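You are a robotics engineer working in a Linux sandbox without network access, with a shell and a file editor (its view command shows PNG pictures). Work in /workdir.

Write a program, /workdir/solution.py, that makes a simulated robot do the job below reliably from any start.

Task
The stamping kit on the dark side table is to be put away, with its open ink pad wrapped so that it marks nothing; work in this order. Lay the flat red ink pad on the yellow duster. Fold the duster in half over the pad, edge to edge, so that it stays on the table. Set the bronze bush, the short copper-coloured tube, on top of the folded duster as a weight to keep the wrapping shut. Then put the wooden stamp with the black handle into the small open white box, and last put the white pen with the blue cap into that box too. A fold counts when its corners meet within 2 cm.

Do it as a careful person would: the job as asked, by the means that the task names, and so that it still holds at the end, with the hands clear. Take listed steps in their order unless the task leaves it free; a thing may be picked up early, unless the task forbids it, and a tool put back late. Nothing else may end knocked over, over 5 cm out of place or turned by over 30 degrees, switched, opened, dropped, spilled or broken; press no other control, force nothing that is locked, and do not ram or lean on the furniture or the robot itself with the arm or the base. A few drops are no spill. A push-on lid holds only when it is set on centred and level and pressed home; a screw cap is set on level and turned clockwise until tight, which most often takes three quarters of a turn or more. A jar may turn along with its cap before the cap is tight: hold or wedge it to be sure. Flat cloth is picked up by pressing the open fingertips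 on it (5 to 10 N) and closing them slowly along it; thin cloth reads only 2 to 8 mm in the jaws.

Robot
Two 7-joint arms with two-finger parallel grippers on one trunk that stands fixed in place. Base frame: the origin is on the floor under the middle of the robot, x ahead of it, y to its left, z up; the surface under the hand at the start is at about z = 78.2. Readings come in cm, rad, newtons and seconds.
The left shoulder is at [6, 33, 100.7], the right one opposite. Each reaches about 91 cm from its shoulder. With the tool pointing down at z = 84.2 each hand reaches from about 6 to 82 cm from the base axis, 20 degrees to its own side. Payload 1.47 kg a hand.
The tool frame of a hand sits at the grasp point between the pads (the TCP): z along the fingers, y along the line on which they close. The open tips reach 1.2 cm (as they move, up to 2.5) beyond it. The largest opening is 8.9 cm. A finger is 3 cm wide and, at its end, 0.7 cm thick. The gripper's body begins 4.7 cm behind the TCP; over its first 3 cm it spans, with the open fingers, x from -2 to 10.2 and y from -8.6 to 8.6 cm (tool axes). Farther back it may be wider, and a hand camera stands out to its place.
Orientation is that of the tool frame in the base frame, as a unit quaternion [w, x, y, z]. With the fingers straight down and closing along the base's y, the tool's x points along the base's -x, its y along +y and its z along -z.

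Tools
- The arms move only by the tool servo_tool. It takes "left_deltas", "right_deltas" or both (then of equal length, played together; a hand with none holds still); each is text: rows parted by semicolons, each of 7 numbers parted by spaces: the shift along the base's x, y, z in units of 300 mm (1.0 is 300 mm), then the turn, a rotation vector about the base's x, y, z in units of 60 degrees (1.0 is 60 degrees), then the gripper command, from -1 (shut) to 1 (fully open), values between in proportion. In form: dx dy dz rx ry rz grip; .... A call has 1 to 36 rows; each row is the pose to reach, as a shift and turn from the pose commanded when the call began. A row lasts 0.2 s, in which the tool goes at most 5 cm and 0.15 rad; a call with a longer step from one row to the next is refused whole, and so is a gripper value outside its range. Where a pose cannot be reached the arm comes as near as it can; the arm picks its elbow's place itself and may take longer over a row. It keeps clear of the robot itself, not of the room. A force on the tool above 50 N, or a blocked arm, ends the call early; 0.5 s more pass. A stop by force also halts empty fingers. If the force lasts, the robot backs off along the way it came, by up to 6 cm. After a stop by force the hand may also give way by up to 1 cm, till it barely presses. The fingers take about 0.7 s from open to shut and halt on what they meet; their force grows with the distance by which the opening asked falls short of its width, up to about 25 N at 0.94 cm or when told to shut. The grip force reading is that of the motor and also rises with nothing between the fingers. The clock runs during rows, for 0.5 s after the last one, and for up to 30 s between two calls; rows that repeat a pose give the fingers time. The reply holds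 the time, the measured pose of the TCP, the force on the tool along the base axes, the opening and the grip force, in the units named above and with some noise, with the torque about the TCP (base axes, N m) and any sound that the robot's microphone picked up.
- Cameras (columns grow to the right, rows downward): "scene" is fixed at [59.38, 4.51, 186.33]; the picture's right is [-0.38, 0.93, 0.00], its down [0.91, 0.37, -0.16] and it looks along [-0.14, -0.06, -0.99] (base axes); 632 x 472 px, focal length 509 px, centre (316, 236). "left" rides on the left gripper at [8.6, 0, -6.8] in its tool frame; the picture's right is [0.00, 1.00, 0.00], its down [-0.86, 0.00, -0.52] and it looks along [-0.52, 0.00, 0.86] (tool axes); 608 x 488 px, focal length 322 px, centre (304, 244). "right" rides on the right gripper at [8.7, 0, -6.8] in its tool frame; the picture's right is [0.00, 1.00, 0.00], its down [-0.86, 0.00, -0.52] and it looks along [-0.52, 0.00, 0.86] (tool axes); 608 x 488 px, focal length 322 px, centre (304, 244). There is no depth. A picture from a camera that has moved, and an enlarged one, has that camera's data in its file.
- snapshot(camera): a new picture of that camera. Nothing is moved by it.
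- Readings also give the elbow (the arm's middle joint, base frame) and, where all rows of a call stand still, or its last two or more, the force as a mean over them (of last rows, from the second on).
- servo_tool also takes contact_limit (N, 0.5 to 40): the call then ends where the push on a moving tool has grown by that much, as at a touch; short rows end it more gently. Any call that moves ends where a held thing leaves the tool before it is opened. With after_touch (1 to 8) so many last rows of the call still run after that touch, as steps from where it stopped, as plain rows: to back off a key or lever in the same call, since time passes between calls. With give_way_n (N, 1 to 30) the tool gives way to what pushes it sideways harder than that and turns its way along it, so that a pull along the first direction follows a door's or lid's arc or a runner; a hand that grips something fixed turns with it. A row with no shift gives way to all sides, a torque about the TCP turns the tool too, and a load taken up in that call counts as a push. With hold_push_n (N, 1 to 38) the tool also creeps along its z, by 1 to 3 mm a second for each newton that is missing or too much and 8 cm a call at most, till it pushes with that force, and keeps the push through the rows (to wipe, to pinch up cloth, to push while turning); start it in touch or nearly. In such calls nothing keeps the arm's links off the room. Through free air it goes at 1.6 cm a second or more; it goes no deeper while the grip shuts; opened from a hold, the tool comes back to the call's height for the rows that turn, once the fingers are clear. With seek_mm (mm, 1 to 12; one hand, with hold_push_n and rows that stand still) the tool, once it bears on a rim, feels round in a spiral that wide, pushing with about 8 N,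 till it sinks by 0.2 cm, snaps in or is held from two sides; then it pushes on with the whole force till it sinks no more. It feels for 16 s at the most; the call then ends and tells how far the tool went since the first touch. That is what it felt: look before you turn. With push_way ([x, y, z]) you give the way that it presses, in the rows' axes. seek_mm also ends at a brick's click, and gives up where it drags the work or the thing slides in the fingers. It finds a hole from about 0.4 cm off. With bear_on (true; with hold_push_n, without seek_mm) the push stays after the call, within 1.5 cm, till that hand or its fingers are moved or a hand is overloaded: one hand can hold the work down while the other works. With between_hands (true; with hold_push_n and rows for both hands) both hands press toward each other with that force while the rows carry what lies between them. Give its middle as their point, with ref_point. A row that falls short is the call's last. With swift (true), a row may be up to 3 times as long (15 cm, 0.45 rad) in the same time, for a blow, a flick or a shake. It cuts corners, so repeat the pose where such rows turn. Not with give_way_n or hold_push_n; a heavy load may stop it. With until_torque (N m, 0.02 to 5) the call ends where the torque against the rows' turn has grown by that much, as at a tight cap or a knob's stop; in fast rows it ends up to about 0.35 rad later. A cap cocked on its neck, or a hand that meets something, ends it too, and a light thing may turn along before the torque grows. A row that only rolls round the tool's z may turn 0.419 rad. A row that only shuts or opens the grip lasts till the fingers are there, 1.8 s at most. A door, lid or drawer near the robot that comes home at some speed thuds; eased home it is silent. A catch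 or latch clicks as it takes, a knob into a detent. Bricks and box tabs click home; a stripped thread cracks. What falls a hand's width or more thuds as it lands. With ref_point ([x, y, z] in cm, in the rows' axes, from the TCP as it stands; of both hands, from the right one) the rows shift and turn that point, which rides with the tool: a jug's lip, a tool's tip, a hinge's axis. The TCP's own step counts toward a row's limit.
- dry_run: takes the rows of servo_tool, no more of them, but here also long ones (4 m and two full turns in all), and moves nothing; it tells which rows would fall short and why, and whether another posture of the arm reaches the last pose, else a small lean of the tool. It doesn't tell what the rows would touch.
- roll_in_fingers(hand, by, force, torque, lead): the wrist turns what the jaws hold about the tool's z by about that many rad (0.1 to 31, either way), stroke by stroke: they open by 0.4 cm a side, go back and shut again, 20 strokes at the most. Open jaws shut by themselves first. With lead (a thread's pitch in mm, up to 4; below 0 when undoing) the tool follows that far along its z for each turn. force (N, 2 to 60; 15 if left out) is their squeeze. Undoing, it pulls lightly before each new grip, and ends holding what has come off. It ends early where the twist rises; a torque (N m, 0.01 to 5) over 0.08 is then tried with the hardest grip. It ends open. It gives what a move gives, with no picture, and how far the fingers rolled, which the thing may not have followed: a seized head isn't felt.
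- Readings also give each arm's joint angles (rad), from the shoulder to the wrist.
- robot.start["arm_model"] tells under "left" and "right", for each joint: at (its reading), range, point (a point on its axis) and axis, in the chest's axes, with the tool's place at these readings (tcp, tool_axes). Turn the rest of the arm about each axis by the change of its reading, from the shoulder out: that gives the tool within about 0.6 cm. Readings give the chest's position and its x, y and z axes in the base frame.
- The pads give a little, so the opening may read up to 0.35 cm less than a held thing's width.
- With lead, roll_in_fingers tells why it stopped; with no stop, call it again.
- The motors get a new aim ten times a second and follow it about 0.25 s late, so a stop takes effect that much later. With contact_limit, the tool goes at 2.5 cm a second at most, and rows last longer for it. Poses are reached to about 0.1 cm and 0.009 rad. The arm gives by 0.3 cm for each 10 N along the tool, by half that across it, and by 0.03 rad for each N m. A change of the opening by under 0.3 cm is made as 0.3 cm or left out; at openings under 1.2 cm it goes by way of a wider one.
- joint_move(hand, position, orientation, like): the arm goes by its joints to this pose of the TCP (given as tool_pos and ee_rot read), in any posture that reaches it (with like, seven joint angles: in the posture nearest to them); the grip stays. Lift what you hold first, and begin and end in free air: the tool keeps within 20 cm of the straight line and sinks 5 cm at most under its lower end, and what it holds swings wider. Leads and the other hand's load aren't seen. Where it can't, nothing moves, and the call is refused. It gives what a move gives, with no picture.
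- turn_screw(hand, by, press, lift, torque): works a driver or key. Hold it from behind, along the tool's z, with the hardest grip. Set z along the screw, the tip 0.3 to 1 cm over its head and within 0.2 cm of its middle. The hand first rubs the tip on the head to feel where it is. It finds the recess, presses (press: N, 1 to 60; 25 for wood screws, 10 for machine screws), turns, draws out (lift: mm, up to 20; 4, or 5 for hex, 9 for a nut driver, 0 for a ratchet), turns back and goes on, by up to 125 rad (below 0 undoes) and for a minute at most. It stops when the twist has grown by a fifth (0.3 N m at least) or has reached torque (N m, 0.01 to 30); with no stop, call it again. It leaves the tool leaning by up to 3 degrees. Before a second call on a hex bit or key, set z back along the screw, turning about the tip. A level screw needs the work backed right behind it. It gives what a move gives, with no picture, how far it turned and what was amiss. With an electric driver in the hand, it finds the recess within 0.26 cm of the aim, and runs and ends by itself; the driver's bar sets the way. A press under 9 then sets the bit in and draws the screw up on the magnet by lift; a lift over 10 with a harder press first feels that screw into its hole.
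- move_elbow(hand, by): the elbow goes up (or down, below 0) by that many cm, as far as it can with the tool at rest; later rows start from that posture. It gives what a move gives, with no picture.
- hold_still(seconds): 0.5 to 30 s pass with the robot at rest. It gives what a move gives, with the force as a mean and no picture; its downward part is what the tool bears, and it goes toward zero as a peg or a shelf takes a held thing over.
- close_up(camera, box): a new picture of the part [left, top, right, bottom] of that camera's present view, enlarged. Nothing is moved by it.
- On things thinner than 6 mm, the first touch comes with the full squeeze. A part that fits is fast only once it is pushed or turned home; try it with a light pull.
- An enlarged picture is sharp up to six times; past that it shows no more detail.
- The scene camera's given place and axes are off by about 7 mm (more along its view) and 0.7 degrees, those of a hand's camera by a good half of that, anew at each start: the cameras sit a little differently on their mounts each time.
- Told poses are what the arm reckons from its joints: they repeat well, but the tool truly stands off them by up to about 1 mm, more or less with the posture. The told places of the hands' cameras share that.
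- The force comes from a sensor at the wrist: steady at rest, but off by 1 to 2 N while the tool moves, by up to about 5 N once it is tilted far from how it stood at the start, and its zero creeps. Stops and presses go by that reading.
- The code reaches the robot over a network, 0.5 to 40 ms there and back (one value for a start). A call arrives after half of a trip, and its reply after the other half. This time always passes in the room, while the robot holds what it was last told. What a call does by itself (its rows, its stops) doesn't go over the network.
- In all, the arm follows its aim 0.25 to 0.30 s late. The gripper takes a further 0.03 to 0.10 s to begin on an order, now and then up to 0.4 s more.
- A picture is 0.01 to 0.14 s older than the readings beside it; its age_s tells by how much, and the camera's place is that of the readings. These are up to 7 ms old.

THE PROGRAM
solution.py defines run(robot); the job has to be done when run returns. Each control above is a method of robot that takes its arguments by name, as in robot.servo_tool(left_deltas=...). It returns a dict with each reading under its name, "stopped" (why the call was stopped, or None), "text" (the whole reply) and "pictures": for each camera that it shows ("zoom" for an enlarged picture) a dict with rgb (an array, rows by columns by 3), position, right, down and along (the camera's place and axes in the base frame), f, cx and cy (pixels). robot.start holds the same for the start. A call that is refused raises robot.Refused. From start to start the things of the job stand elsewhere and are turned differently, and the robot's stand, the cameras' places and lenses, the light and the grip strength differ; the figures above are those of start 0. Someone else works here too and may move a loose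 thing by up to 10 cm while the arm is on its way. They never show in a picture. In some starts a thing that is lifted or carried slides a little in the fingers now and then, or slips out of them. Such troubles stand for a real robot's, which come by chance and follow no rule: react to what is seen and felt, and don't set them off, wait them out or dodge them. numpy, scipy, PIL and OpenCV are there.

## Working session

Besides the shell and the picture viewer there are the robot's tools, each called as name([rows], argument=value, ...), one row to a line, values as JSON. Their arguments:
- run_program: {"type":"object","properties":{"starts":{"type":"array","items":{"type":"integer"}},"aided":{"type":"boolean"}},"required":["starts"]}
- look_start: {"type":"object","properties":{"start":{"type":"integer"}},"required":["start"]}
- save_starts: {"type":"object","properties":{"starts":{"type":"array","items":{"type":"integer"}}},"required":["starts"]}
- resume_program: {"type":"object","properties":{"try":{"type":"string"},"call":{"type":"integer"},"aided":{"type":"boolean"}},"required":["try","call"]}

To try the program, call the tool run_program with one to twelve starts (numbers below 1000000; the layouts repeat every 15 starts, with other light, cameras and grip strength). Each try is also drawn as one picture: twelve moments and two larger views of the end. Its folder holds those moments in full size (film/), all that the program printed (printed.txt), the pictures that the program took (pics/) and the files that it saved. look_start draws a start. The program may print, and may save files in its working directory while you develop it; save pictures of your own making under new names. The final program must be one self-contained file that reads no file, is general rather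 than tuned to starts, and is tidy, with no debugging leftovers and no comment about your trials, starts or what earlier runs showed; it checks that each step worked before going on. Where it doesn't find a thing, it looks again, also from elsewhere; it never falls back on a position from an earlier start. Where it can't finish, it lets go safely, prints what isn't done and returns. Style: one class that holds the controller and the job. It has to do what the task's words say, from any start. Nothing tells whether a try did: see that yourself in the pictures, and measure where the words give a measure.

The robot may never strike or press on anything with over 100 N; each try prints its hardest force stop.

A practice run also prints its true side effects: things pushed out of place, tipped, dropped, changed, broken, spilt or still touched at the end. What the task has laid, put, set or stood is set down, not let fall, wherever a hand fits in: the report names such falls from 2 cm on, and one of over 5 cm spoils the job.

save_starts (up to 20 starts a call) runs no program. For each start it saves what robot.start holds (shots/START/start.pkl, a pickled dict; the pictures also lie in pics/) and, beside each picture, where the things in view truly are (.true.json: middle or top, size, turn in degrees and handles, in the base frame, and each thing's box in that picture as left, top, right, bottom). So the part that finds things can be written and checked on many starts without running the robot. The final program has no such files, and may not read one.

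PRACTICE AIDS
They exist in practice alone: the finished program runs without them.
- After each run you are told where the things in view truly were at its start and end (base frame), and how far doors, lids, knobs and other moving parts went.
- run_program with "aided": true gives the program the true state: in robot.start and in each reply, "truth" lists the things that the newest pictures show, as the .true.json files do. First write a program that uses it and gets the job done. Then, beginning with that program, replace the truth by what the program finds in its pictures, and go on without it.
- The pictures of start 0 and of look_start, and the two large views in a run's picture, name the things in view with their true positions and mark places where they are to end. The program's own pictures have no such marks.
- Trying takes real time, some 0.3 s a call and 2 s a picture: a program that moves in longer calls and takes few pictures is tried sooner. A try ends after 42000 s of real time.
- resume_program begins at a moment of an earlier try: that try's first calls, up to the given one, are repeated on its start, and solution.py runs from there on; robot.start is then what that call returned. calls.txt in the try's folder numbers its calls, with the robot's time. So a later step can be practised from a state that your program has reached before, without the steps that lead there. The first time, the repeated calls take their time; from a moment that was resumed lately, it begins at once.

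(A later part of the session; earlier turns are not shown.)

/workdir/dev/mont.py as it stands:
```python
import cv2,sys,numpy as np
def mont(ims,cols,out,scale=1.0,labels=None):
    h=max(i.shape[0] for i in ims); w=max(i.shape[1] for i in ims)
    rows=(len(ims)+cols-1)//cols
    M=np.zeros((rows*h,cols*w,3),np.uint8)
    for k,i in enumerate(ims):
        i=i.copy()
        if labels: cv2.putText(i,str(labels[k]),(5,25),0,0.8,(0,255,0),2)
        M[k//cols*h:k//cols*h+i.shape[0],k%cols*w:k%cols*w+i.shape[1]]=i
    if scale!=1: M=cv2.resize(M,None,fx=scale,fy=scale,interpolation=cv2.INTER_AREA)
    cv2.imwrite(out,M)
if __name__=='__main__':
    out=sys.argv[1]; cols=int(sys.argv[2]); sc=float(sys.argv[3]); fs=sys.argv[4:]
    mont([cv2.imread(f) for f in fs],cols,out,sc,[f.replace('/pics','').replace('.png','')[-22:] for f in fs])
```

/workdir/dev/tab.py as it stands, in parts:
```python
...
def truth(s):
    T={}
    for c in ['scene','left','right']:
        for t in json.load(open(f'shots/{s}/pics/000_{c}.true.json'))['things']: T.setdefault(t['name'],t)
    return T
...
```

View /tmp/a.png

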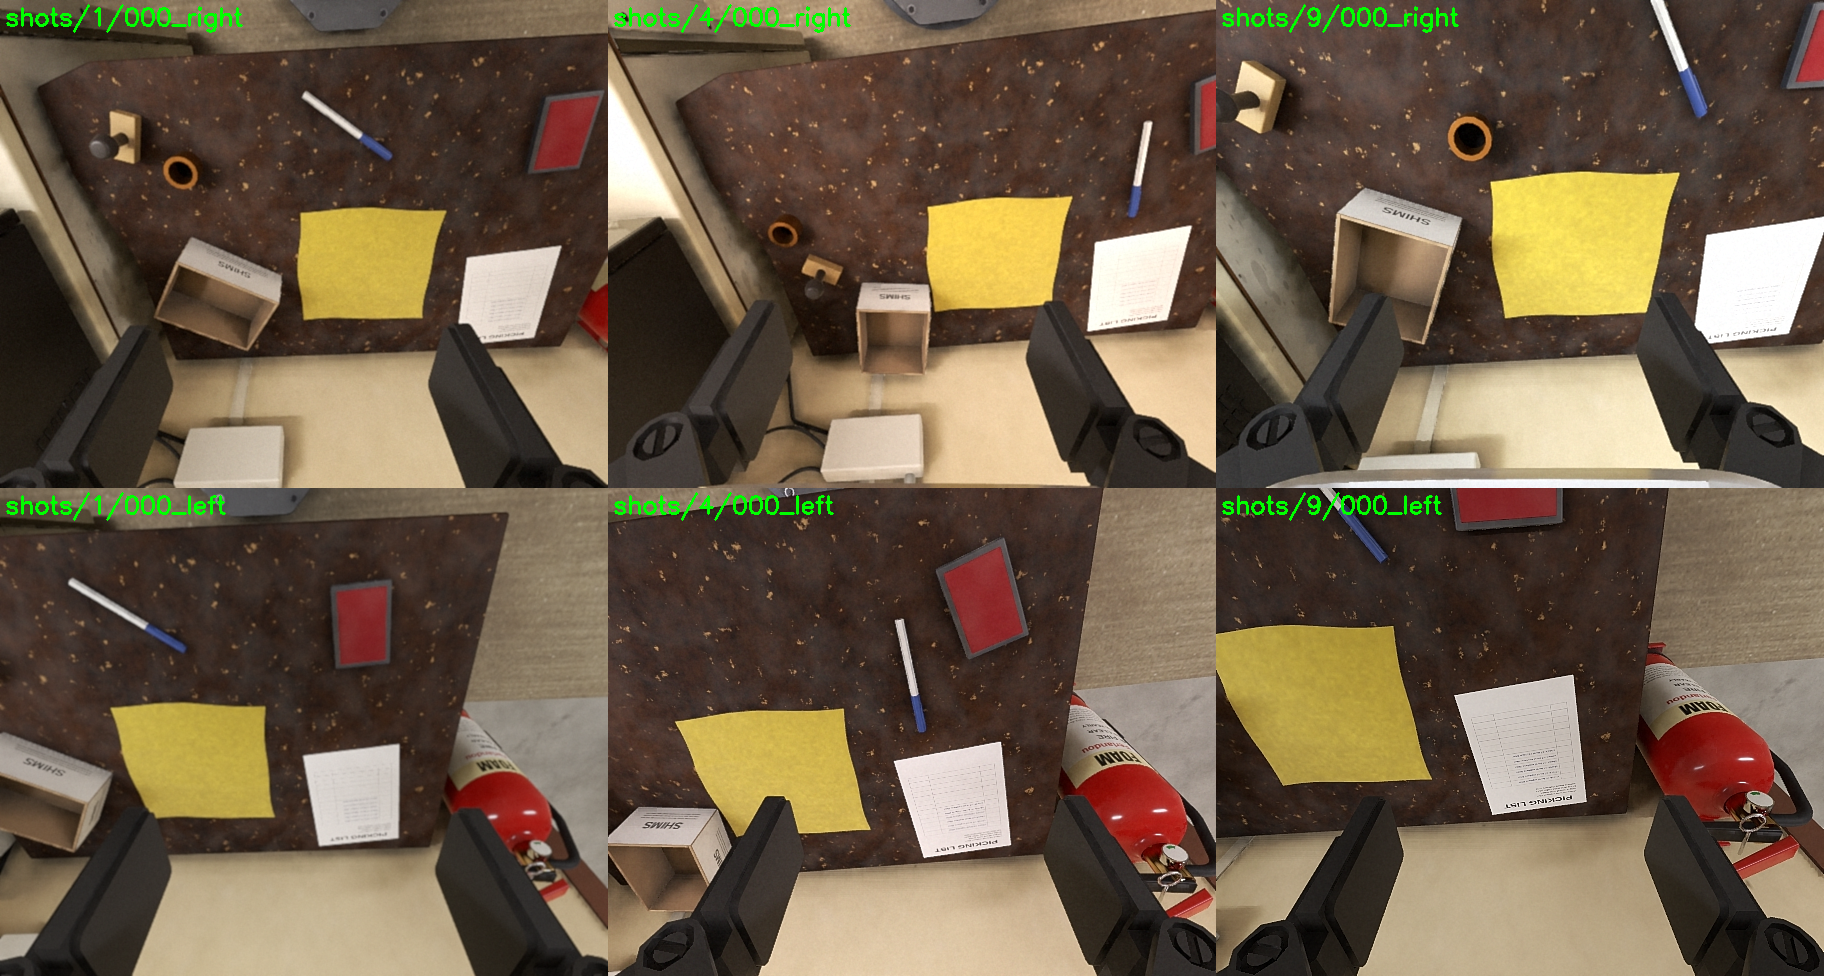

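```bash
cd /workdir; cat > dev/base.py <<'E'
import time, pickle
import numpy as np, cv2
from scipy.spatial.transform import Rotation as Rot
DOWN = np.diag([-1.0, 1.0, -1.0])
def rz(a): return Rot.from_rotvec([0,0,a]).as_matrix()
def rv(v): return Rot.from_rotvec(v).as_matrix()
class Base:
    def __init__(s, robot):
        s.r = robot; s.st = dict(robot.start); s.grip={h:s.st[h+'_grip_width']/8.9*2-1 if s.st[h+'_grasp_force']<3 else -1 for h in ('left','right')}
        s.truth={}; s.upd(robot.start)
    def upd(s, rep):
        s.st.update({k:v for k,v in rep.items() if k!='pictures'})
        for t in rep.get('truth') or []: s.truth[t['name']]=t
        return rep
    def pose(s,h):
        q=s.st[h+'_ee_rot']
        return np.array(s.st[h+'_tool_pos'],float), Rot.from_quat([*q[1:],q[0]]).as_matrix()
    def rows(s,h,poses,grips=None):
        p0,R0=s.pose(h); out=[]
        for i,(p,R) in enumerate(poses):
            g=s.grip[h] if grips is None else grips[i]
            out.append(' '.join('%.5f'%v for v in [*((np.array(p)-p0)/30),*(Rot.from_matrix(R@R0.T).as_rotvec()/(np.pi/3)),g]))
        return '; '.join(out)
    def play(s,paths,grips=None,**kw):
        n=len(next(iter(paths.values())))
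        for a in range(0,n,36):
            args={h+'_deltas':s.rows(h,P[a:a+36],None if not grips else grips[h][a:a+36]) for h,P in paths.items()}
            rep=s.upd(s.r.servo_tool(**args,**kw))
            if rep['stopped']: print('STOP',rep['stopped']); break
        if grips:
            for h in grips: s.grip[h]=grips[h][-1]
        return rep
    def go(s,goals,step=4.0,width=None,**kw):
        n=1
        G={}
        for h,(p,R) in goals.items():
            p0,R0=s.pose(h); R=R0 if R is None else R
            w=Rot.from_matrix(R@R0.T).as_rotvec(); G[h]=(p0,R0,np.array(p,float),w)
            n=max(n,int(np.ceil(np.linalg.norm(p-p0)/step)),int(np.ceil(np.linalg.norm(w)/0.13)))
            if width is not None: s.grip[h]=width/8.9*2-1
        return s.play({h:[(p0+(p-p0)*k/n,rv(w*k/n)@R0) for k in range(1,n+1)] for h,(p0,R0,p,w) in G.items()},**kw)
    def jaws(s,hands,width,n=1,**kw):
        g=width/8.9*2-1
        return s.play({h:[s.pose(h)]*n for h in hands},{h:list(np.linspace(s.grip[h],g,n+1)[1:]) for h in hands},**kw)
    def say(s,tag,h):
        print(tag,h,s.st['time_s'],s.st[h+'_tool_pos'],'F',s.st[h+'_contact_force'],'w',s.st[h+'_grip_width'],s.st[h+'_grasp_force'],'q',s.st[h+'_joint angles'])
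    def snap(s,c):
        return s.upd(s.r.snapshot(camera=c))['pictures'][c]
E
cat > dev/e1.py <<'E'
def run(robot):
    s=Base(robot)
    print(type(robot.start['truth']), robot.start['truth'][:1] if isinstance(robot.start['truth'],list) else robot.start['truth'])
    t=time.time()
    rep=s.go({'left':([33,8,95],rz(np.pi/2)@DOWN)})
    print(time.time()-t, list(rep.keys()), list(rep['pictures'].keys())); print(rep['text'])
    d=robot.dry_run(left_deltas='0.5 0 0 0 0 0 1; 1.5 0 0 0 0 0 1; 2 0 0 0 0 0 1')
    print({k:v for k,v in d.items()})
    d=robot.dry_run(left_deltas='0 0 0 0 0 -1 1; 0 0 0 0 0 -2 1; 0 0 0 0 0 -2.9 1')
    print({k:v for k,v in d.items()})
    d=robot.dry_run(left_deltas='0 0 0.1 0 0 0 1')
    print({k:v for k,v in d.items()})
    s.go({'left':([31,8,83],DOWN)})
    for w in (8.9,7.0,5.0,3.0,1.5,0.0):
        s.jaws(['left'],w)
        s.go({'left':([31,8,78],None)},step=0.3,contact_limit=3)
        s.say('touch %.1f'%w,'left')
        print(s.st['text'][:300]) if w==0 else None
        s.go({'left':([31,8,82],None)})
    s.go({'left':([40,8,95],DOWN)})
    R=rv([np.radians(60),0,0])@rz(np.pi/2-0.0)@DOWN
    R=rv([np.radians(90),0,0])@DOWN
    s.go({'right':([33,-18,102],R)})
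    s.say('side','right')
    rep=robot.snapshot(camera='right'); print(list(rep.keys()), rep['text'])
    s.snap('left')
    s.go({'left':([40,8,95],rz(np.pi/2)@DOWN)})
    s.snap('right')
    s.jaws(['left'],8.9)
    s.snap('right'); s.snap('scene')
E
cat dev/base.py dev/e1.py > solution.py
```

```text
(no output)
```

run_program(starts=[0], aided=true)

```text
start 0: the program ran to its end; ended at 40 s after 32 calls; force stops 0; side effects: none; picture: runs/002_start0/film.png
truly, at the start (base frame, cm): red ink pad middle [41.1, 20.6, 78.8], turned -96.0 degrees; yellow duster middle [50.9, -5.2, 78.2], its own corners [[62.2, 6.0, 78.3], [40.4, 6.3, 78.3], [40.1, -15.7, 78.3], [61.9, -16.0, 78.3]], 100% lying open; side table top top [48.1, -5.0, 78.2], turned -179.0 degrees; bronze bush middle [29.1, -38.4, 79.7], turned -84.0 degrees; paid stamp middle [38.9, -37.4, 82.1], turned 82.0 degrees; small white box middle [53.4, -29.1, 81.7], turned 66.0 degrees; ballpoint pen middle [36.9, -8.8, 78.6], turned -99.0 degrees; picking list middle [58.8, 20.1, 78.2], its own corners [[47.5, 26.3, 78.2], [49.3, 11.6, 78.2], [70.1, 14.0, 78.2], [68.4, 28.7, 78.2]], 100% lying open; mini oven flex middle [71.0, -44.5, 109.4]
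truly, at the end (base frame, cm): red ink pad middle [41.1, 20.6, 78.8], turned -96.0 degrees; yellow duster middle [50.9, -5.2, 78.2], its own corners [[62.2, 6.0, 78.3], [40.4, 6.3, 78.3], [40.1, -15.7, 78.3], [61.9, -16.0, 78.3]], 100% lying open; side table top top [48.1, -5.0, 78.2], turned -179.0 degrees; paid stamp middle [38.9, -37.4, 82.1], turned 82.0 degrees; small white box middle [53.4, -29.1, 81.7], turned 66.0 degrees; ballpoint pen middle [36.9, -8.8, 78.6], turned -99.0 degrees; picking list middle [58.8, 20.1, 78.2], its own corners [[47.5, 26.3, 78.2], [49.3, 11.6, 78.2], [70.1, 14.0, 78.2], [68.4, 28.7, 78.2]], 100% lying open
1.6, 78.2], [70.1, 14.0, 78.2], [68.4, 28.7, 78.2]], 'lies_open': 1.0}, {'name': 'mini oven flex', 'centre': [71.0, -44.5, 109.4], 'corners': [[69.7, -53.3, 120.1], [72.3, -35.1, 100.2], [72.3, -35.1, 100.2], [69.7, -53.3, 120.1]], 'top_z': 120.1}], 'pictures': {}}
STOP stopped in row 14 (left hand): the force on the tool changed by as much as was asked; the commanded pose now lies on the row's line, as far along as the tool got
touch 8.9 left 10.7 [30.98, 8.0, 79.39] F [-0.4, 0.3, 1.2] w 8.88 0.0 q [0.873, -0.035, -0.089, 2.669, -0.007, 0.506, -2.353]
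STOP stopped in row 9 (left hand): the force on the tool changed by as much as was asked; the commanded pose now lies on the row's line, as far along as the tool got
touch 7.0 left 14.9 [31.03, 8.01, 80.03] F [-0.1, -0.3, 0.8] w 7.0 0.0 q [0.867, -0.056, -0.082, 2.663, -0.016, 0.531, -2.347]
STOP stopped in row 7 (left hand): the force on the tool changed by as much as was asked; the commanded pose now lies on the row's line, as far along as the tool got
touch 5.0 left 18.7 [30.93, 7.94, 80.43] F [-0.3, 0.0, 1.4] w 5.0 0.1 q [0.864, -0.07, -0.077, 2.663, -0.017, 0.545, -2.344]
STOP stopped in row 7 (left hand): the force on the tool changed by as much as was asked; the commanded pose now lies on the row's line, as far along as the tool got
touch 3.0 left 22.4 [31.04, 8.04, 80.66] F [-0.1, 0.2, 0.8] w 3.0 0.4 q [0.859, -0.077, -0.075, 2.662, -0.017, 0.552, -2.347]
STOP stopped in row 7 (left hand): the force on the tool changed by as much as was asked; the commanded pose now lies on the row's line, as far along as the tool got
touch 1.5 left 26.3 [31.0, 8.0, 80.67] F [-0.3, 0.3, 0.7] w 1.48 0.0 q [0.857, -0.079, -0.072, 2.663, -0.017, 0.552, -2.346]
STOP stopped in row 7 (left hand): the force on the tool changed by as much as was asked; the commanded pose now lies on the row's line, as far along as the tool got
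touch 0.0 left 30.0 [30.98, 8.0, 80.6] F [-0.2, 0.3, 0.5] w 0.0 20.9 q [0.853, -0.075, -0.068, 2.665, -0.017, 0.546, -2.346]
time_s: 30.0
left_tool_pos: [30.98, 8.0, 80.6]
left_ee_rot: [0.003, 0.003, 1.0, -0.001]
left_contact_force: [-0.2, 0.3, 0.5]
left_ft_torque: [0.01, -0.02, -0.01]
left_grip_width: 0.0
left_grasp_force: 20.9
left_joint angles: [0.853, -0.075, -0.068, 2.665, -0.017, 0.546, -2.346]
left_elbow: [8.2, 31.
side right 35.4 [32.94, -17.98, 102.02] F [-0.3, -0.3, 0.3] w 8.88 0.0 q [1.03, -1.682, -1.576, 2.876, -0.126, 0.815, -3.005]
['stopped', 'text', 'taken', 'truth', 'pictures'] taken
```

```bash
cd /workdir; ls runs/002_start0 runs/002_start0/pics; cut -c1-700 runs/002_start0/printed.txt | head -40; cut -c1-200 runs/002_start0/calls.txt | head -8; python3 dev/mont.py /tmp/a.png 3 1 runs/002_start0/pics/*.png
```

```text
runs/002_start0:
calls.txt
film
film.png
pics
printed.txt
solution.py

runs/002_start0/pics:
000_left.json
000_left.png
000_right.json
000_right.png
000_scene.json
000_scene.png
032_right.json
032_right.png
033_left.json
033_left.png
035_right.json
035_right.png
037_right.json
037_right.png
038_scene.json
038_scene.png
<class 'list'> [{'name': 'red ink pad', 'centre': [41.1, 20.6, 78.8], 'size': [10.0, 7.0, 1.3], 'yaw': -96.0, 'tilt': 0, 'foot_top_z': [78.2, 79.5]}]
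3.6121983528137207 ['stopped', 'text', 'time_s', 'left_tool_pos', 'left_ee_rot', 'left_contact_force', 'left_ft_torque', 'left_grip_width', 'left_grasp_force', 'left_joint angles', 'left_elbow', 'right_tool_pos', 'right_ee_rot', 'right_contact_force', 'right_ft_torque', 'right_grip_width', 'right_grasp_force', 'right_joint angles', 'right_elbow', "left joints allow a turn about the tool's z of", 'chest position', 'chest axes', 'truth', 'pictures'] []
time_s: 3.2
left_tool_pos: [33.03, 8.06, 95.05]
left_ee_rot: [0.002, 0.708, -0.706, 0.002]
left_contact_force: [-0.4, -0.2, 0.5]
left_ft_torque: [0.02, -0.07, 0.0]
left_grip_width: 8.88
left_grasp_force: 0.1
left_joint angles: [0.681, -0.326, 0.058, 2.421, 0.026, 1.044, -0.845]
left_elbow: [2.39, 35.58, 130.08]
right_tool_pos: [33.32, -20.46, 113.47]
right_ee_rot: [-0.001, 0.0, 1.0, -0.002]
right_contact_force: [-0.2, 0.0, 0.0]
right_ft_torque: [0.0, -0.03, 0.01]
right_grip_width: 8.88
right_grasp_force: 0.0
right_joint angles: [1.176, -0.663, -0.461, 2.056, -0.281, 1.696, -2.372]
right_elbow: [2.6, -47.1, 126.71]
left joints allow a turn about the tool's z of: [3.142, -4.712]
chest position: [0.01, -0.01, 100.69]
chest axes: [[1.0, 0.0, 0.0001], [0.0, 1.0, 0.0], [-0.0001, 0.0, 1.0]]
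{'stopped': None, 'text': 'left hand would fall short: row 2, 3 (row 2: the arm is stretched; short by 7.0 cm and 0.0 rad; no clear posture reaches the last pose from here)', 'left hand would fall short': 'row 2, 3 (row 2: the arm is stretched; short by 7.0 cm and 0.0 rad; no clear posture reaches the last pose from here)', 'truth': [{'name': 'red ink pad', 'centre': [41.1, 20.6, 78.8], 'size': [10.0, 7.0, 1.3], 'yaw': -96.0, 'tilt': 0, 'foot_top_z': [78.2, 79.5]}, {'name': 'yellow duster', 'centre': [50.9, -5.2, 78.2], 'corners': [[61.9, -16.0, 78.3], [62.2, 6.0, 78.3], [40.4, 6.3, 78.3], [40.1, -15.7, 78.3]], 'top_z': 78.4, 'own_corners': [[62.2, 6.0, 78.3], [40.4, 6.3, 78.3], [40.1, -15.7
{'stopped': None, 'text': 'every row is in reach', 'every row is in reach': '', 'truth': [{'name': 'red ink pad', 'centre': [41.1, 20.6, 78.8], 'size': [10.0, 7.0, 1.3], 'yaw': -96.0, 'tilt': 0, 'foot_top_z': [78.2, 79.5]}, {'name': 'yellow duster', 'centre': [50.9, -5.2, 78.2], 'corners': [[61.9, -16.0, 78.3], [62.2, 6.0, 78.3], [40.4, 6.3, 78.3], [40.1, -15.7, 78.3]], 'top_z': 78.4, 'own_corners': [[62.2, 6.0, 78.3], [40.4, 6.3, 78.3], [40.1, -15.7, 78.3], [61.9, -16.0, 78.3]], 'lies_open': 1.0}, {'name': 'side table top', 'top': [48.1, -5.0, 78.2], 'size': [40.0, 66.0], 'yaw': -179.0}, {'name': 'bronze bush', 'centre': [29.1, -38.4, 79.7], 'size': [4.4, 4.4, 3.0], 'yaw': -84.0, 'tilt': 0,
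{'stopped': None, 'text': 'every row is in reach', 'every row is in reach': '', 'truth': [{'name': 'red ink pad', 'centre': [41.1, 20.6, 78.8], 'size': [10.0, 7.0, 1.3], 'yaw': -96.0, 'tilt': 0, 'foot_top_z': [78.2, 79.5]}, {'name': 'yellow duster', 'centre': [50.9, -5.2, 78.2], 'corners': [[61.9, -16.0, 78.3], [62.2, 6.0, 78.3], [40.4, 6.3, 78.3], [40.1, -15.7, 78.3]], 'top_z': 78.4, 'own_corners': [[62.2, 6.0, 78.3], [40.4, 6.3, 78.3], [40.1, -15.7, 78.3], [61.9, -16.0, 78.3]], 'lies_open': 1.0}, {'name': 'side table top', 'top': [48.1, -5.0, 78.2], 'size': [40.0, 66.0], 'yaw': -179.0}, {'name': 'bronze bush', 'centre': [29.1, -38.4, 79.7], 'size': [4.4, 4.4, 3.0], 'yaw': -84.0, 'tilt': 0,
STOP stopped in row 14 (left hand): the force on the tool changed by as much as was asked; the commanded pose now lies on the row's line, as far along as the tool got
touch 8.9 left 10.7 [30.98, 8.0, 79.39] F [-0.4, 0.3, 1.2] w 8.88 0.0 q [0.873, -0.035, -0.089, 2.669, -0.007, 0.506, -2.353]
STOP stopped in row 9 (left hand): the force on the tool changed by as much as was asked; the commanded pose now lies on the row's line, as far along as the tool got
touch 7.0 left 14.9 [31.03, 8.01, 80.03] F [-0.1, -0.3, 0.8] w 7.0 0.0 q [0.867, -0.056, -0.082, 2.663, -0.016, 0.531, -2.347]
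STOP stopped in row 7 (left hand): the force on the tool changed by as much as was asked; the commanded pose now lies on the row's line, as far along as the tool got
touch 5.0 left 18.7 [30.93, 7.94, 80.43] F [-0.3, 0.0, 1.4] w 5.0 0.1 q [0.864, -0.07, -0.077, 2.663, -0.017, 0.545, -2.344]
STOP stopped in row 7 (left hand): the force on the tool changed by as much as was asked; the commanded pose now lies on the row's line, as far along as the tool got
touch 3.0 left 22.4 [31.04, 8.04, 80.66] F [-0.1, 0.2, 0.8] w 3.0 0.4 q [0.859, -0.077, -0.075, 2.662, -0.017, 0.552, -2.347]
STOP stopped in row 7 (left hand): the force on the tool changed by as much as was asked; the commanded pose now lies on the row's line, as far along as the tool got
touch 1.5 left 26.3 [31.0, 8.0, 80.67] F [-0.3, 0.3, 0.7] w 1.48 0.0 q [0.857, -0.079, -0.072, 2.663, -0.017, 0.552, -2.346]
STOP stopped in row 7 (left hand): the force on the tool changed by as much as was asked; the commanded pose now lies on the row's line, as far along as the tool got
touch 0.0 left 30.0 [30.98, 8.0, 80.6] F [-0.2, 0.3, 0.5] w 0.0 20.9 q [0.853, -0.075, -0.068, 2.665, -0.017, 0.546, -2.346]
time_s: 30.0
left_tool_pos: [30.98, 8.0, 80.6]
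left_ee_rot: [0.003, 0.003, 1.0, -0.001]
1 3.2 s servo_tool
2 3.2 s dry_run
3 3.3 s dry_run
4 3.3 s dry_run
5 6.5 s servo_tool
6 7.3 s servo_tool
7 10.7 s servo_tool
8 11.5 s servo_tool
```

View /workdir/runs/002_start0/film.png

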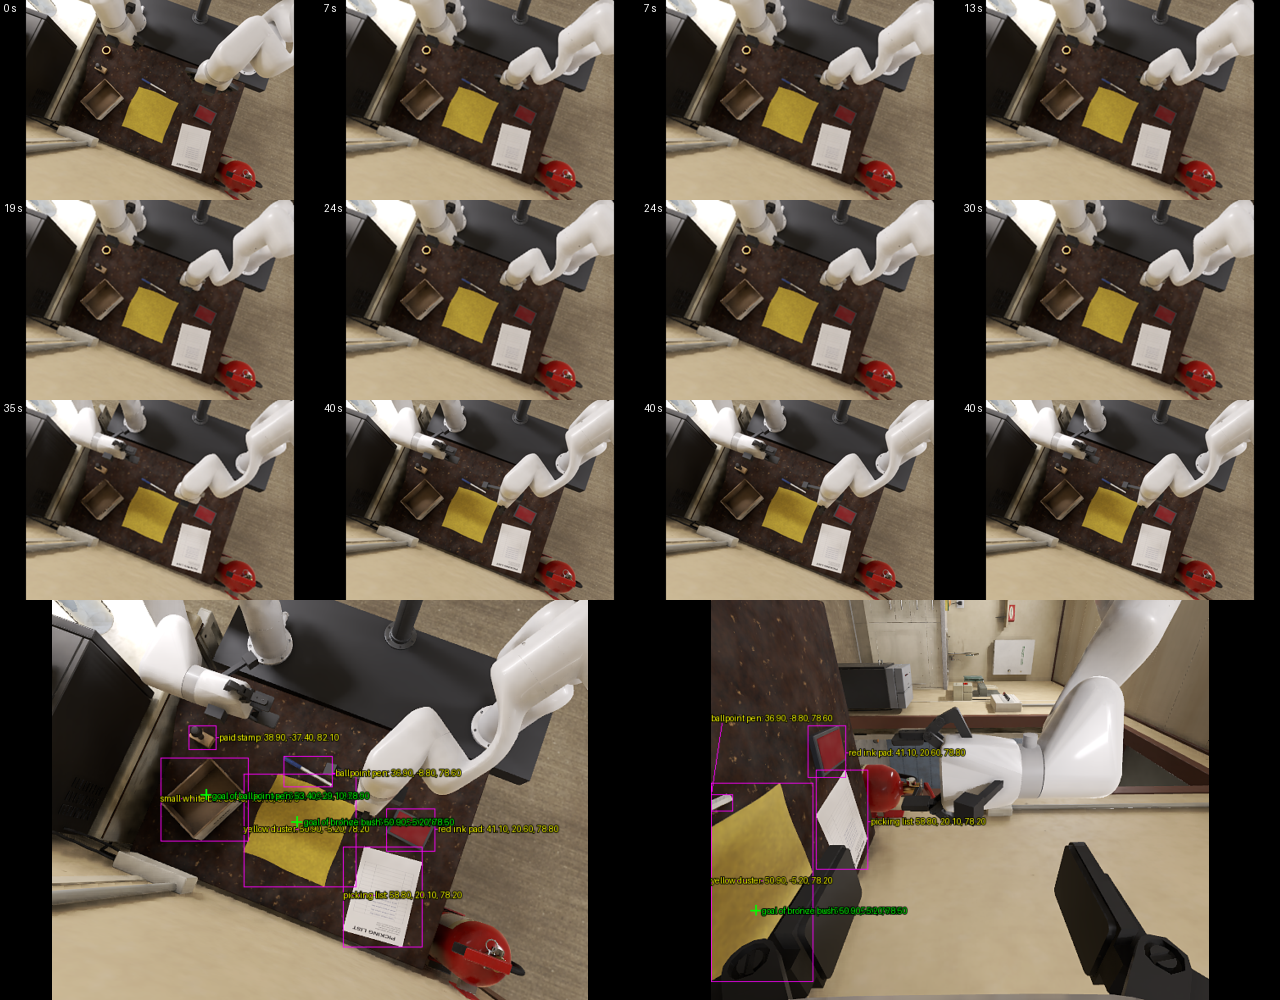

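View /tmp/a.png

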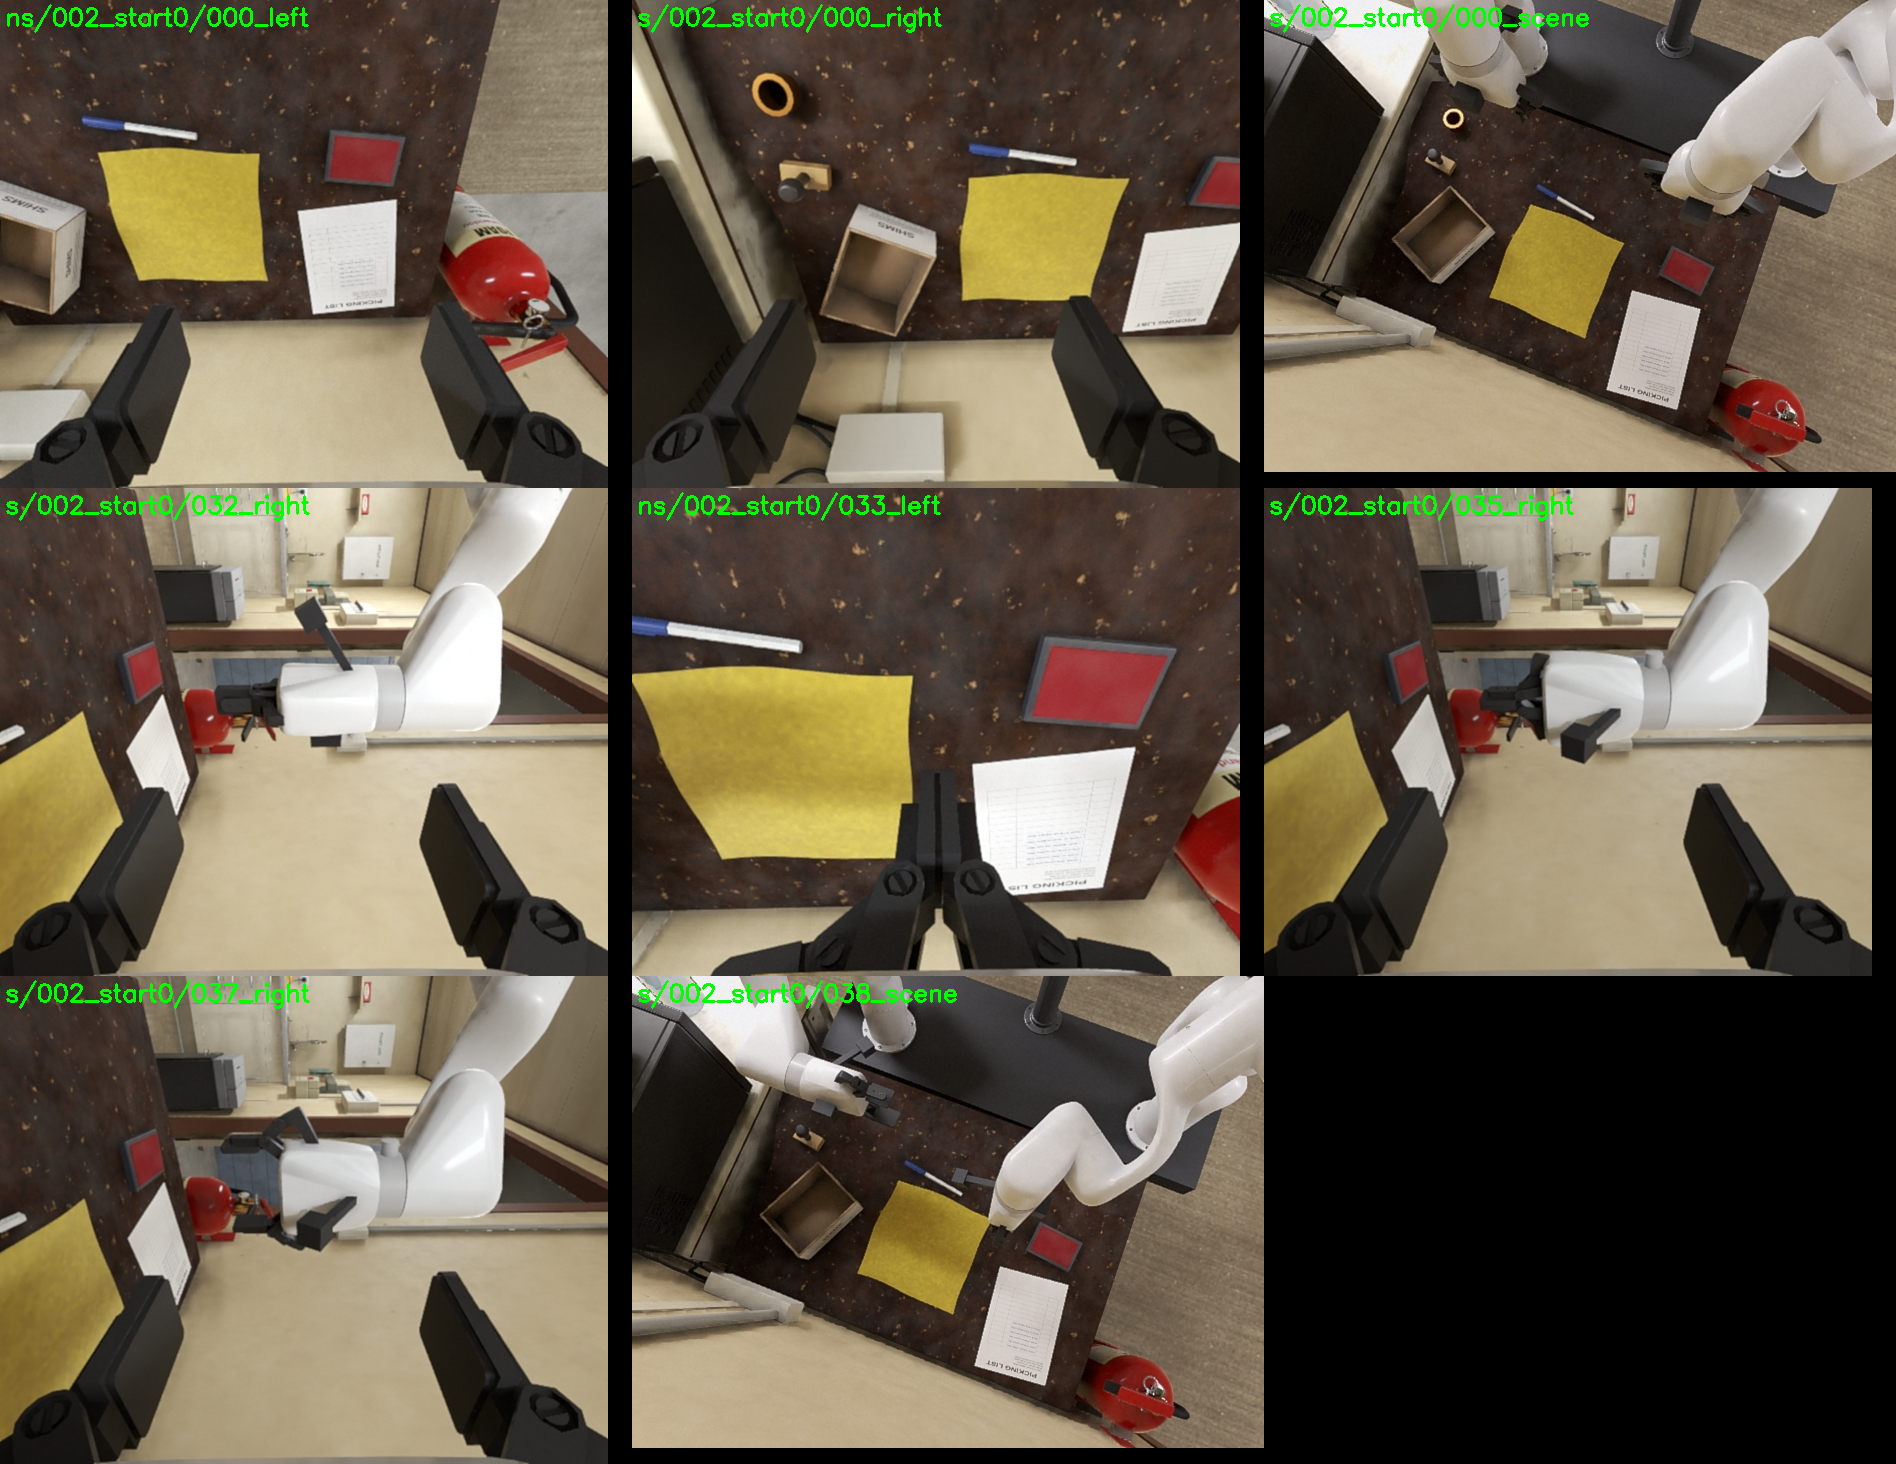

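```bash
cd /workdir; cat >> dev/base.py <<'E'
def tip(w): return np.interp(w,[0,1.5,3,5,7,8.9],[2.42,2.48,2.45,2.23,1.83,1.2])
def duster(s):
    C=np.array(s.truth['yellow duster']['own_corners'])
    return C
def report(s,tag):
    s.upd(s.r.dry_run(left_deltas='0 0 0 0 0 0 1'))
    d=s.truth['yellow duster']; print(tag,d['own_corners'],d['top_z'],d['lies_open'])
def zoom(s,c,half=20):
    P=s.cam
    d=np.array(c)-P['position']; z=d@P['along']; u=P['cx']+P['f']*(d@P['right'])/z; v=P['cy']+P['f']*(d@P['down'])/z
    k=half*P['f']/z
    return s.upd(s.r.close_up(camera='scene',box=[int(u-k),int(v-k*.75),int(u+k),int(v+k*.75)]))
E
cat > dev/e2.py <<'E'
def run(robot):
    s=Base(robot); s.cam=robot.start['pictures']['scene']
    Z=s.truth['side table top']['top'][2]
    pad=s.truth['red ink pad']; C=duster(s)  # far-left, near-left, near-right, far-right
    yaw=np.radians(pad['yaw'])%np.pi
    p=np.array(pad['centre'])
    s.go({'left':([p[0],p[1],Z+8],rz(yaw)@DOWN)})
    s.go({'left':([p[0],p[1],Z+tip(7)+0.2],None)})
    s.jaws(['left'],5.5); s.say('pad','left')
    s.go({'left':([p[0],p[1],Z+8],None)})
    m=C.mean(0); u=(C[0]+C[3]-C[1]-C[2]); u/=np.linalg.norm(u); a=np.arctan2(u[1],u[0])
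    t=m-u*5.2
    s.go({'left':([t[0],t[1],Z+5],rz(a+np.pi/2)@DOWN)})
    s.go({'left':([t[0],t[1],Z+1.5],None)},step=0.3,contact_limit=3); s.say('set','left')
    s.jaws(['left'],8.5,3)
    s.go({'left':([t[0],t[1],Z+10],None)})
    zoom(s,m); report(s,'placed'); print(s.truth['red ink pad'])
    s.go({'right':([50,-26,94],rv([np.radians(50),0,0])@rz(-np.pi/2)@DOWN@rz(np.pi)@rz(np.pi))})
    print('READY')
    e=(C[0]+C[3])/2; e2=(C[1]+C[2])/2
    g=e-u*1.5
    s.go({'left':([g[0],g[1],Z+4],None)},width=4)
    s.go({'left':([g[0],g[1],Z+1.5],None)},step=0.3,contact_limit=3); s.say('touch','left')
    s.play({'left':[s.pose('left')]*14},{'left':[s.grip['left']]*4+list(np.linspace(s.grip['left'],-1,8))+[-1,-1]},hold_push_n=7); s.say('pinch','left')
    s.snap('left'); s.snap('right'); report(s,'pinched')
    p0,R=s.pose('left')
    L=np.linalg.norm(e-e2)-3
    def arc(t): return g-u*L/2*(1-np.cos(t))+np.array([0,0,p0[2]-g[2]+L/2*0.9*np.sin(t)+1.0*t/np.pi])
    for t0,t1 in ((0,.25),(.25,.5),(.5,.75),(.75,1)):
        s.play({'left':[(arc(t*np.pi),R) for t in np.linspace(t0,t1,7)[1:]]}); s.say('arc','left')
        s.snap('right'); report(s,'arc')
    s.snap('left')
    s.jaws(['left'],3,4)
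    s.go({'left':(s.pose('left')[0]+[0,0,10],None)},step=1.5)
    s.snap('left'); s.snap('right')
    s.go({'left':([35,22,100],None)})
    zoom(s,m); report(s,'end')
E
cat dev/base.py dev/e2.py > solution.py
```

```text
(no output)
```

run_program(starts=[0], aided=true)

```text
start 0: the program ran to its end; ended at 46 s after 37 calls; force stops 0; side effects: microwave is still touched; picture: runs/003_start0/film.png
truly, at the start (base frame, cm): red ink pad middle [41.1, 20.6, 78.8], turned -96.0 degrees; yellow duster middle [50.9, -5.2, 78.2], its own corners [[62.2, 6.0, 78.3], [40.4, 6.3, 78.3], [40.1, -15.7, 78.3], [61.9, -16.0, 78.3]], 100% lying open; side table top top [48.1, -5.0, 78.2], turned -179.0 degrees; bronze bush middle [29.1, -38.4, 79.7], turned -84.0 degrees; paid stamp middle [38.9, -37.4, 82.1], turned 82.0 degrees; small white box middle [53.4, -29.1, 81.7], turned 66.0 degrees; ballpoint pen middle [36.9, -8.8, 78.6], turned -99.0 degrees; picking list middle [58.8, 20.1, 78.2], its own corners [[47.5, 26.3, 78.2], [49.3, 11.6, 78.2], [70.1, 14.0, 78.2], [68.4, 28.7, 78.2]], 100% lying open; mini oven flex middle [71.0, -44.5, 109.4]
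truly, at the end (base frame, cm): red ink pad middle [47.6, -4.7, 78.9], turned -91.0 degrees; yellow duster middle [46.8, -4.7, 78.8], its own corners [[40.0, 5.8, 78.3], [42.2, 6.1, 78.3], [42.6, -15.8, 78.3], [50.3, -5.9, 79.8]], 49% lying open; side table top top [48.1, -5.0, 78.2], turned -179.0 degrees; bronze bush middle [29.1, -38.4, 79.7], turned -84.0 degrees; paid stamp middle [38.9, -37.4, 82.1], turned 82.0 degrees; small white box middle [53.4, -29.1, 81.7], turned 66.0 degrees; ballpoint pen middle [36.9, -8.8, 78.6], turned -99.0 degrees; microwave flex middle [70.9, -42.2, 95.2]; mini oven flex middle [71.0, -44.5, 109.4]; picking list middle [58.8, 20.1, 78.2], its own corners [[47.5, 26.3, 78.2], [49.3, 11.6, 78.2], [70.1, 14.0, 78.2], [68.4, 28.7, 78.2]], 100% lying open
pad left 5.2 [41.04, 20.49, 80.29] F [-0.2, 0.2, 0.3] w 7.04 24.5 q [0.572, -0.007, -0.23, 2.594, 0.0, 0.557, -1.337]
STOP stopped in row 12 (left hand): the force on the tool changed by as much as was asked; the commanded pose now lies on the row's line, as far along as the tool got
set left 11.2 [45.95, -4.75, 80.41] F [0.1, -0.5, 0.5] w 7.04 25.4 q [0.803, 0.476, -0.051, 1.899, 0.035, 0.77, -0.852]
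placed [[62.2, 6.0, 78.3], [40.4, 6.3, 78.3], [40.1, -15.7, 78.3], [61.9, -16.0, 78.3]] 78.4 1.0
{'name': 'red ink pad', 'centre': [46.0, -4.6, 78.9], 'size': [10.0, 7.0, 1.3], 'yaw': -91.0, 'tilt': 0, 'foot_top_z': [78.3, 79.6]}
READY
STOP stopped in row 8 (left hand): the force on the tool changed by as much as was asked; the commanded pose now lies on the row's line, as far along as the tool got
touch left 21.6 [60.52, -5.07, 80.71] F [-0.1, 0.1, 1.1] w 3.96 0.2 q [0.637, 0.85, -0.042, 1.255, 0.038, 1.038, -0.99]
pinch left 31.0 [60.56, -5.16, 80.76] F [-0.8, -0.4, 7.1] w 0.88 4.9 q [0.637, 0.848, -0.04, 1.257, 0.033, 1.033, -0.991]
pinched [[63.9, 5.2, 78.3], [42.1, 6.3, 78.3], [41.6, -15.7, 78.3], [63.4, -15.5, 78.3]] 79.6 0.98
arc left 33.8 [57.75, -4.74, 86.28] F [0.0, 0.2, 0.1] w 0.88 5.3 q [0.654, 0.684, -0.033, 1.374, 0.021, 1.086, -0.965]
arc [[62.4, 1.3, 78.3], [42.1, 6.3, 78.3], [41.6, -15.7, 78.3], [61.3, -10.7, 78.3]] 84.6 0.84
arc left 35.6 [51.17, -4.87, 89.76] F [0.0, 0.2, 0.2] w 0.88 5.0 q [0.707, 0.456, -0.012, 1.637, 0.007, 1.042, -0.892]
arc [[53.8, -2.3, 80.3], [42.1, 6.3, 78.3], [41.6, -15.7, 78.3], [54.4, -6.5, 80.7]] 88.2 0.58
arc left 37.5 [44.49, -4.72, 87.48] F [0.1, 0.0, 0.0] w 0.88 4.9 q [0.759, 0.321, 0.019, 1.904, -0.007, 0.908, -0.803]
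arc [[47.1, 2.9, 79.2], [42.1, 6.3, 78.3], [41.6, -15.7, 78.3], [50.6, -6.0, 80.5]] 86.0 0.46
arc left 39.4 [41.8, -4.75, 81.71] F [0.1, 0.4, 0.3] w 0.88 4.9 q [0.778, 0.363, 0.035, 2.032, -0.019, 0.74, -0.759]
arc [[46.4, 4.6, 79.2], [42.1, 6.3, 78.3], [41.6, -15.7, 78.3], [49.3, -6.0, 80.1]] 81.0 0.45
end [[40.0, 5.8, 78.3], [42.2, 6.1, 78.3], [42.6, -15.8, 78.3], [50.3, -5.9, 79.8]] 81.1 0.49
```

```bash
cd /workdir; R=$(ls -d runs/* | tail -1); cat $R/printed.txt | cut -c1-220; python3 dev/mont.py /tmp/a.png 4 0.75 $(ls $R/pics/*.png | grep -v 000_)
```

```text
pad left 5.2 [41.04, 20.49, 80.29] F [-0.2, 0.2, 0.3] w 7.04 24.5 q [0.572, -0.007, -0.23, 2.594, 0.0, 0.557, -1.337]
STOP stopped in row 12 (left hand): the force on the tool changed by as much as was asked; the commanded pose now lies on the row's line, as far along as the tool got
set left 11.2 [45.95, -4.75, 80.41] F [0.1, -0.5, 0.5] w 7.04 25.4 q [0.803, 0.476, -0.051, 1.899, 0.035, 0.77, -0.852]
placed [[62.2, 6.0, 78.3], [40.4, 6.3, 78.3], [40.1, -15.7, 78.3], [61.9, -16.0, 78.3]] 78.4 1.0
{'name': 'red ink pad', 'centre': [46.0, -4.6, 78.9], 'size': [10.0, 7.0, 1.3], 'yaw': -91.0, 'tilt': 0, 'foot_top_z': [78.3, 79.6]}
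READY
STOP stopped in row 8 (left hand): the force on the tool changed by as much as was asked; the commanded pose now lies on the row's line, as far along as the tool got
touch left 21.6 [60.52, -5.07, 80.71] F [-0.1, 0.1, 1.1] w 3.96 0.2 q [0.637, 0.85, -0.042, 1.255, 0.038, 1.038, -0.99]
pinch left 31.0 [60.56, -5.16, 80.76] F [-0.8, -0.4, 7.1] w 0.88 4.9 q [0.637, 0.848, -0.04, 1.257, 0.033, 1.033, -0.991]
pinched [[63.9, 5.2, 78.3], [42.1, 6.3, 78.3], [41.6, -15.7, 78.3], [63.4, -15.5, 78.3]] 79.6 0.98
arc left 33.8 [57.75, -4.74, 86.28] F [0.0, 0.2, 0.1] w 0.88 5.3 q [0.654, 0.684, -0.033, 1.374, 0.021, 1.086, -0.965]
arc [[62.4, 1.3, 78.3], [42.1, 6.3, 78.3], [41.6, -15.7, 78.3], [61.3, -10.7, 78.3]] 84.6 0.84
arc left 35.6 [51.17, -4.87, 89.76] F [0.0, 0.2, 0.2] w 0.88 5.0 q [0.707, 0.456, -0.012, 1.637, 0.007, 1.042, -0.892]
arc [[53.8, -2.3, 80.3], [42.1, 6.3, 78.3], [41.6, -15.7, 78.3], [54.4, -6.5, 80.7]] 88.2 0.58
arc left 37.5 [44.49, -4.72, 87.48] F [0.1, 0.0, 0.0] w 0.88 4.9 q [0.759, 0.321, 0.019, 1.904, -0.007, 0.908, -0.803]
arc [[47.1, 2.9, 79.2], [42.1, 6.3, 78.3], [41.6, -15.7, 78.3], [50.6, -6.0, 80.5]] 86.0 0.46
arc left 39.4 [41.8, -4.75, 81.71] F [0.1, 0.4, 0.3] w 0.88 4.9 q [0.778, 0.363, 0.035, 2.032, -0.019, 0.74, -0.759]
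arc [[46.4, 4.6, 79.2], [42.1, 6.3, 78.3], [41.6, -15.7, 78.3], [49.3, -6.0, 80.1]] 81.0 0.45
end [[40.0, 5.8, 78.3], [42.2, 6.1, 78.3], [42.6, -15.8, 78.3], [50.3, -5.9, 79.8]] 81.1 0.49
```

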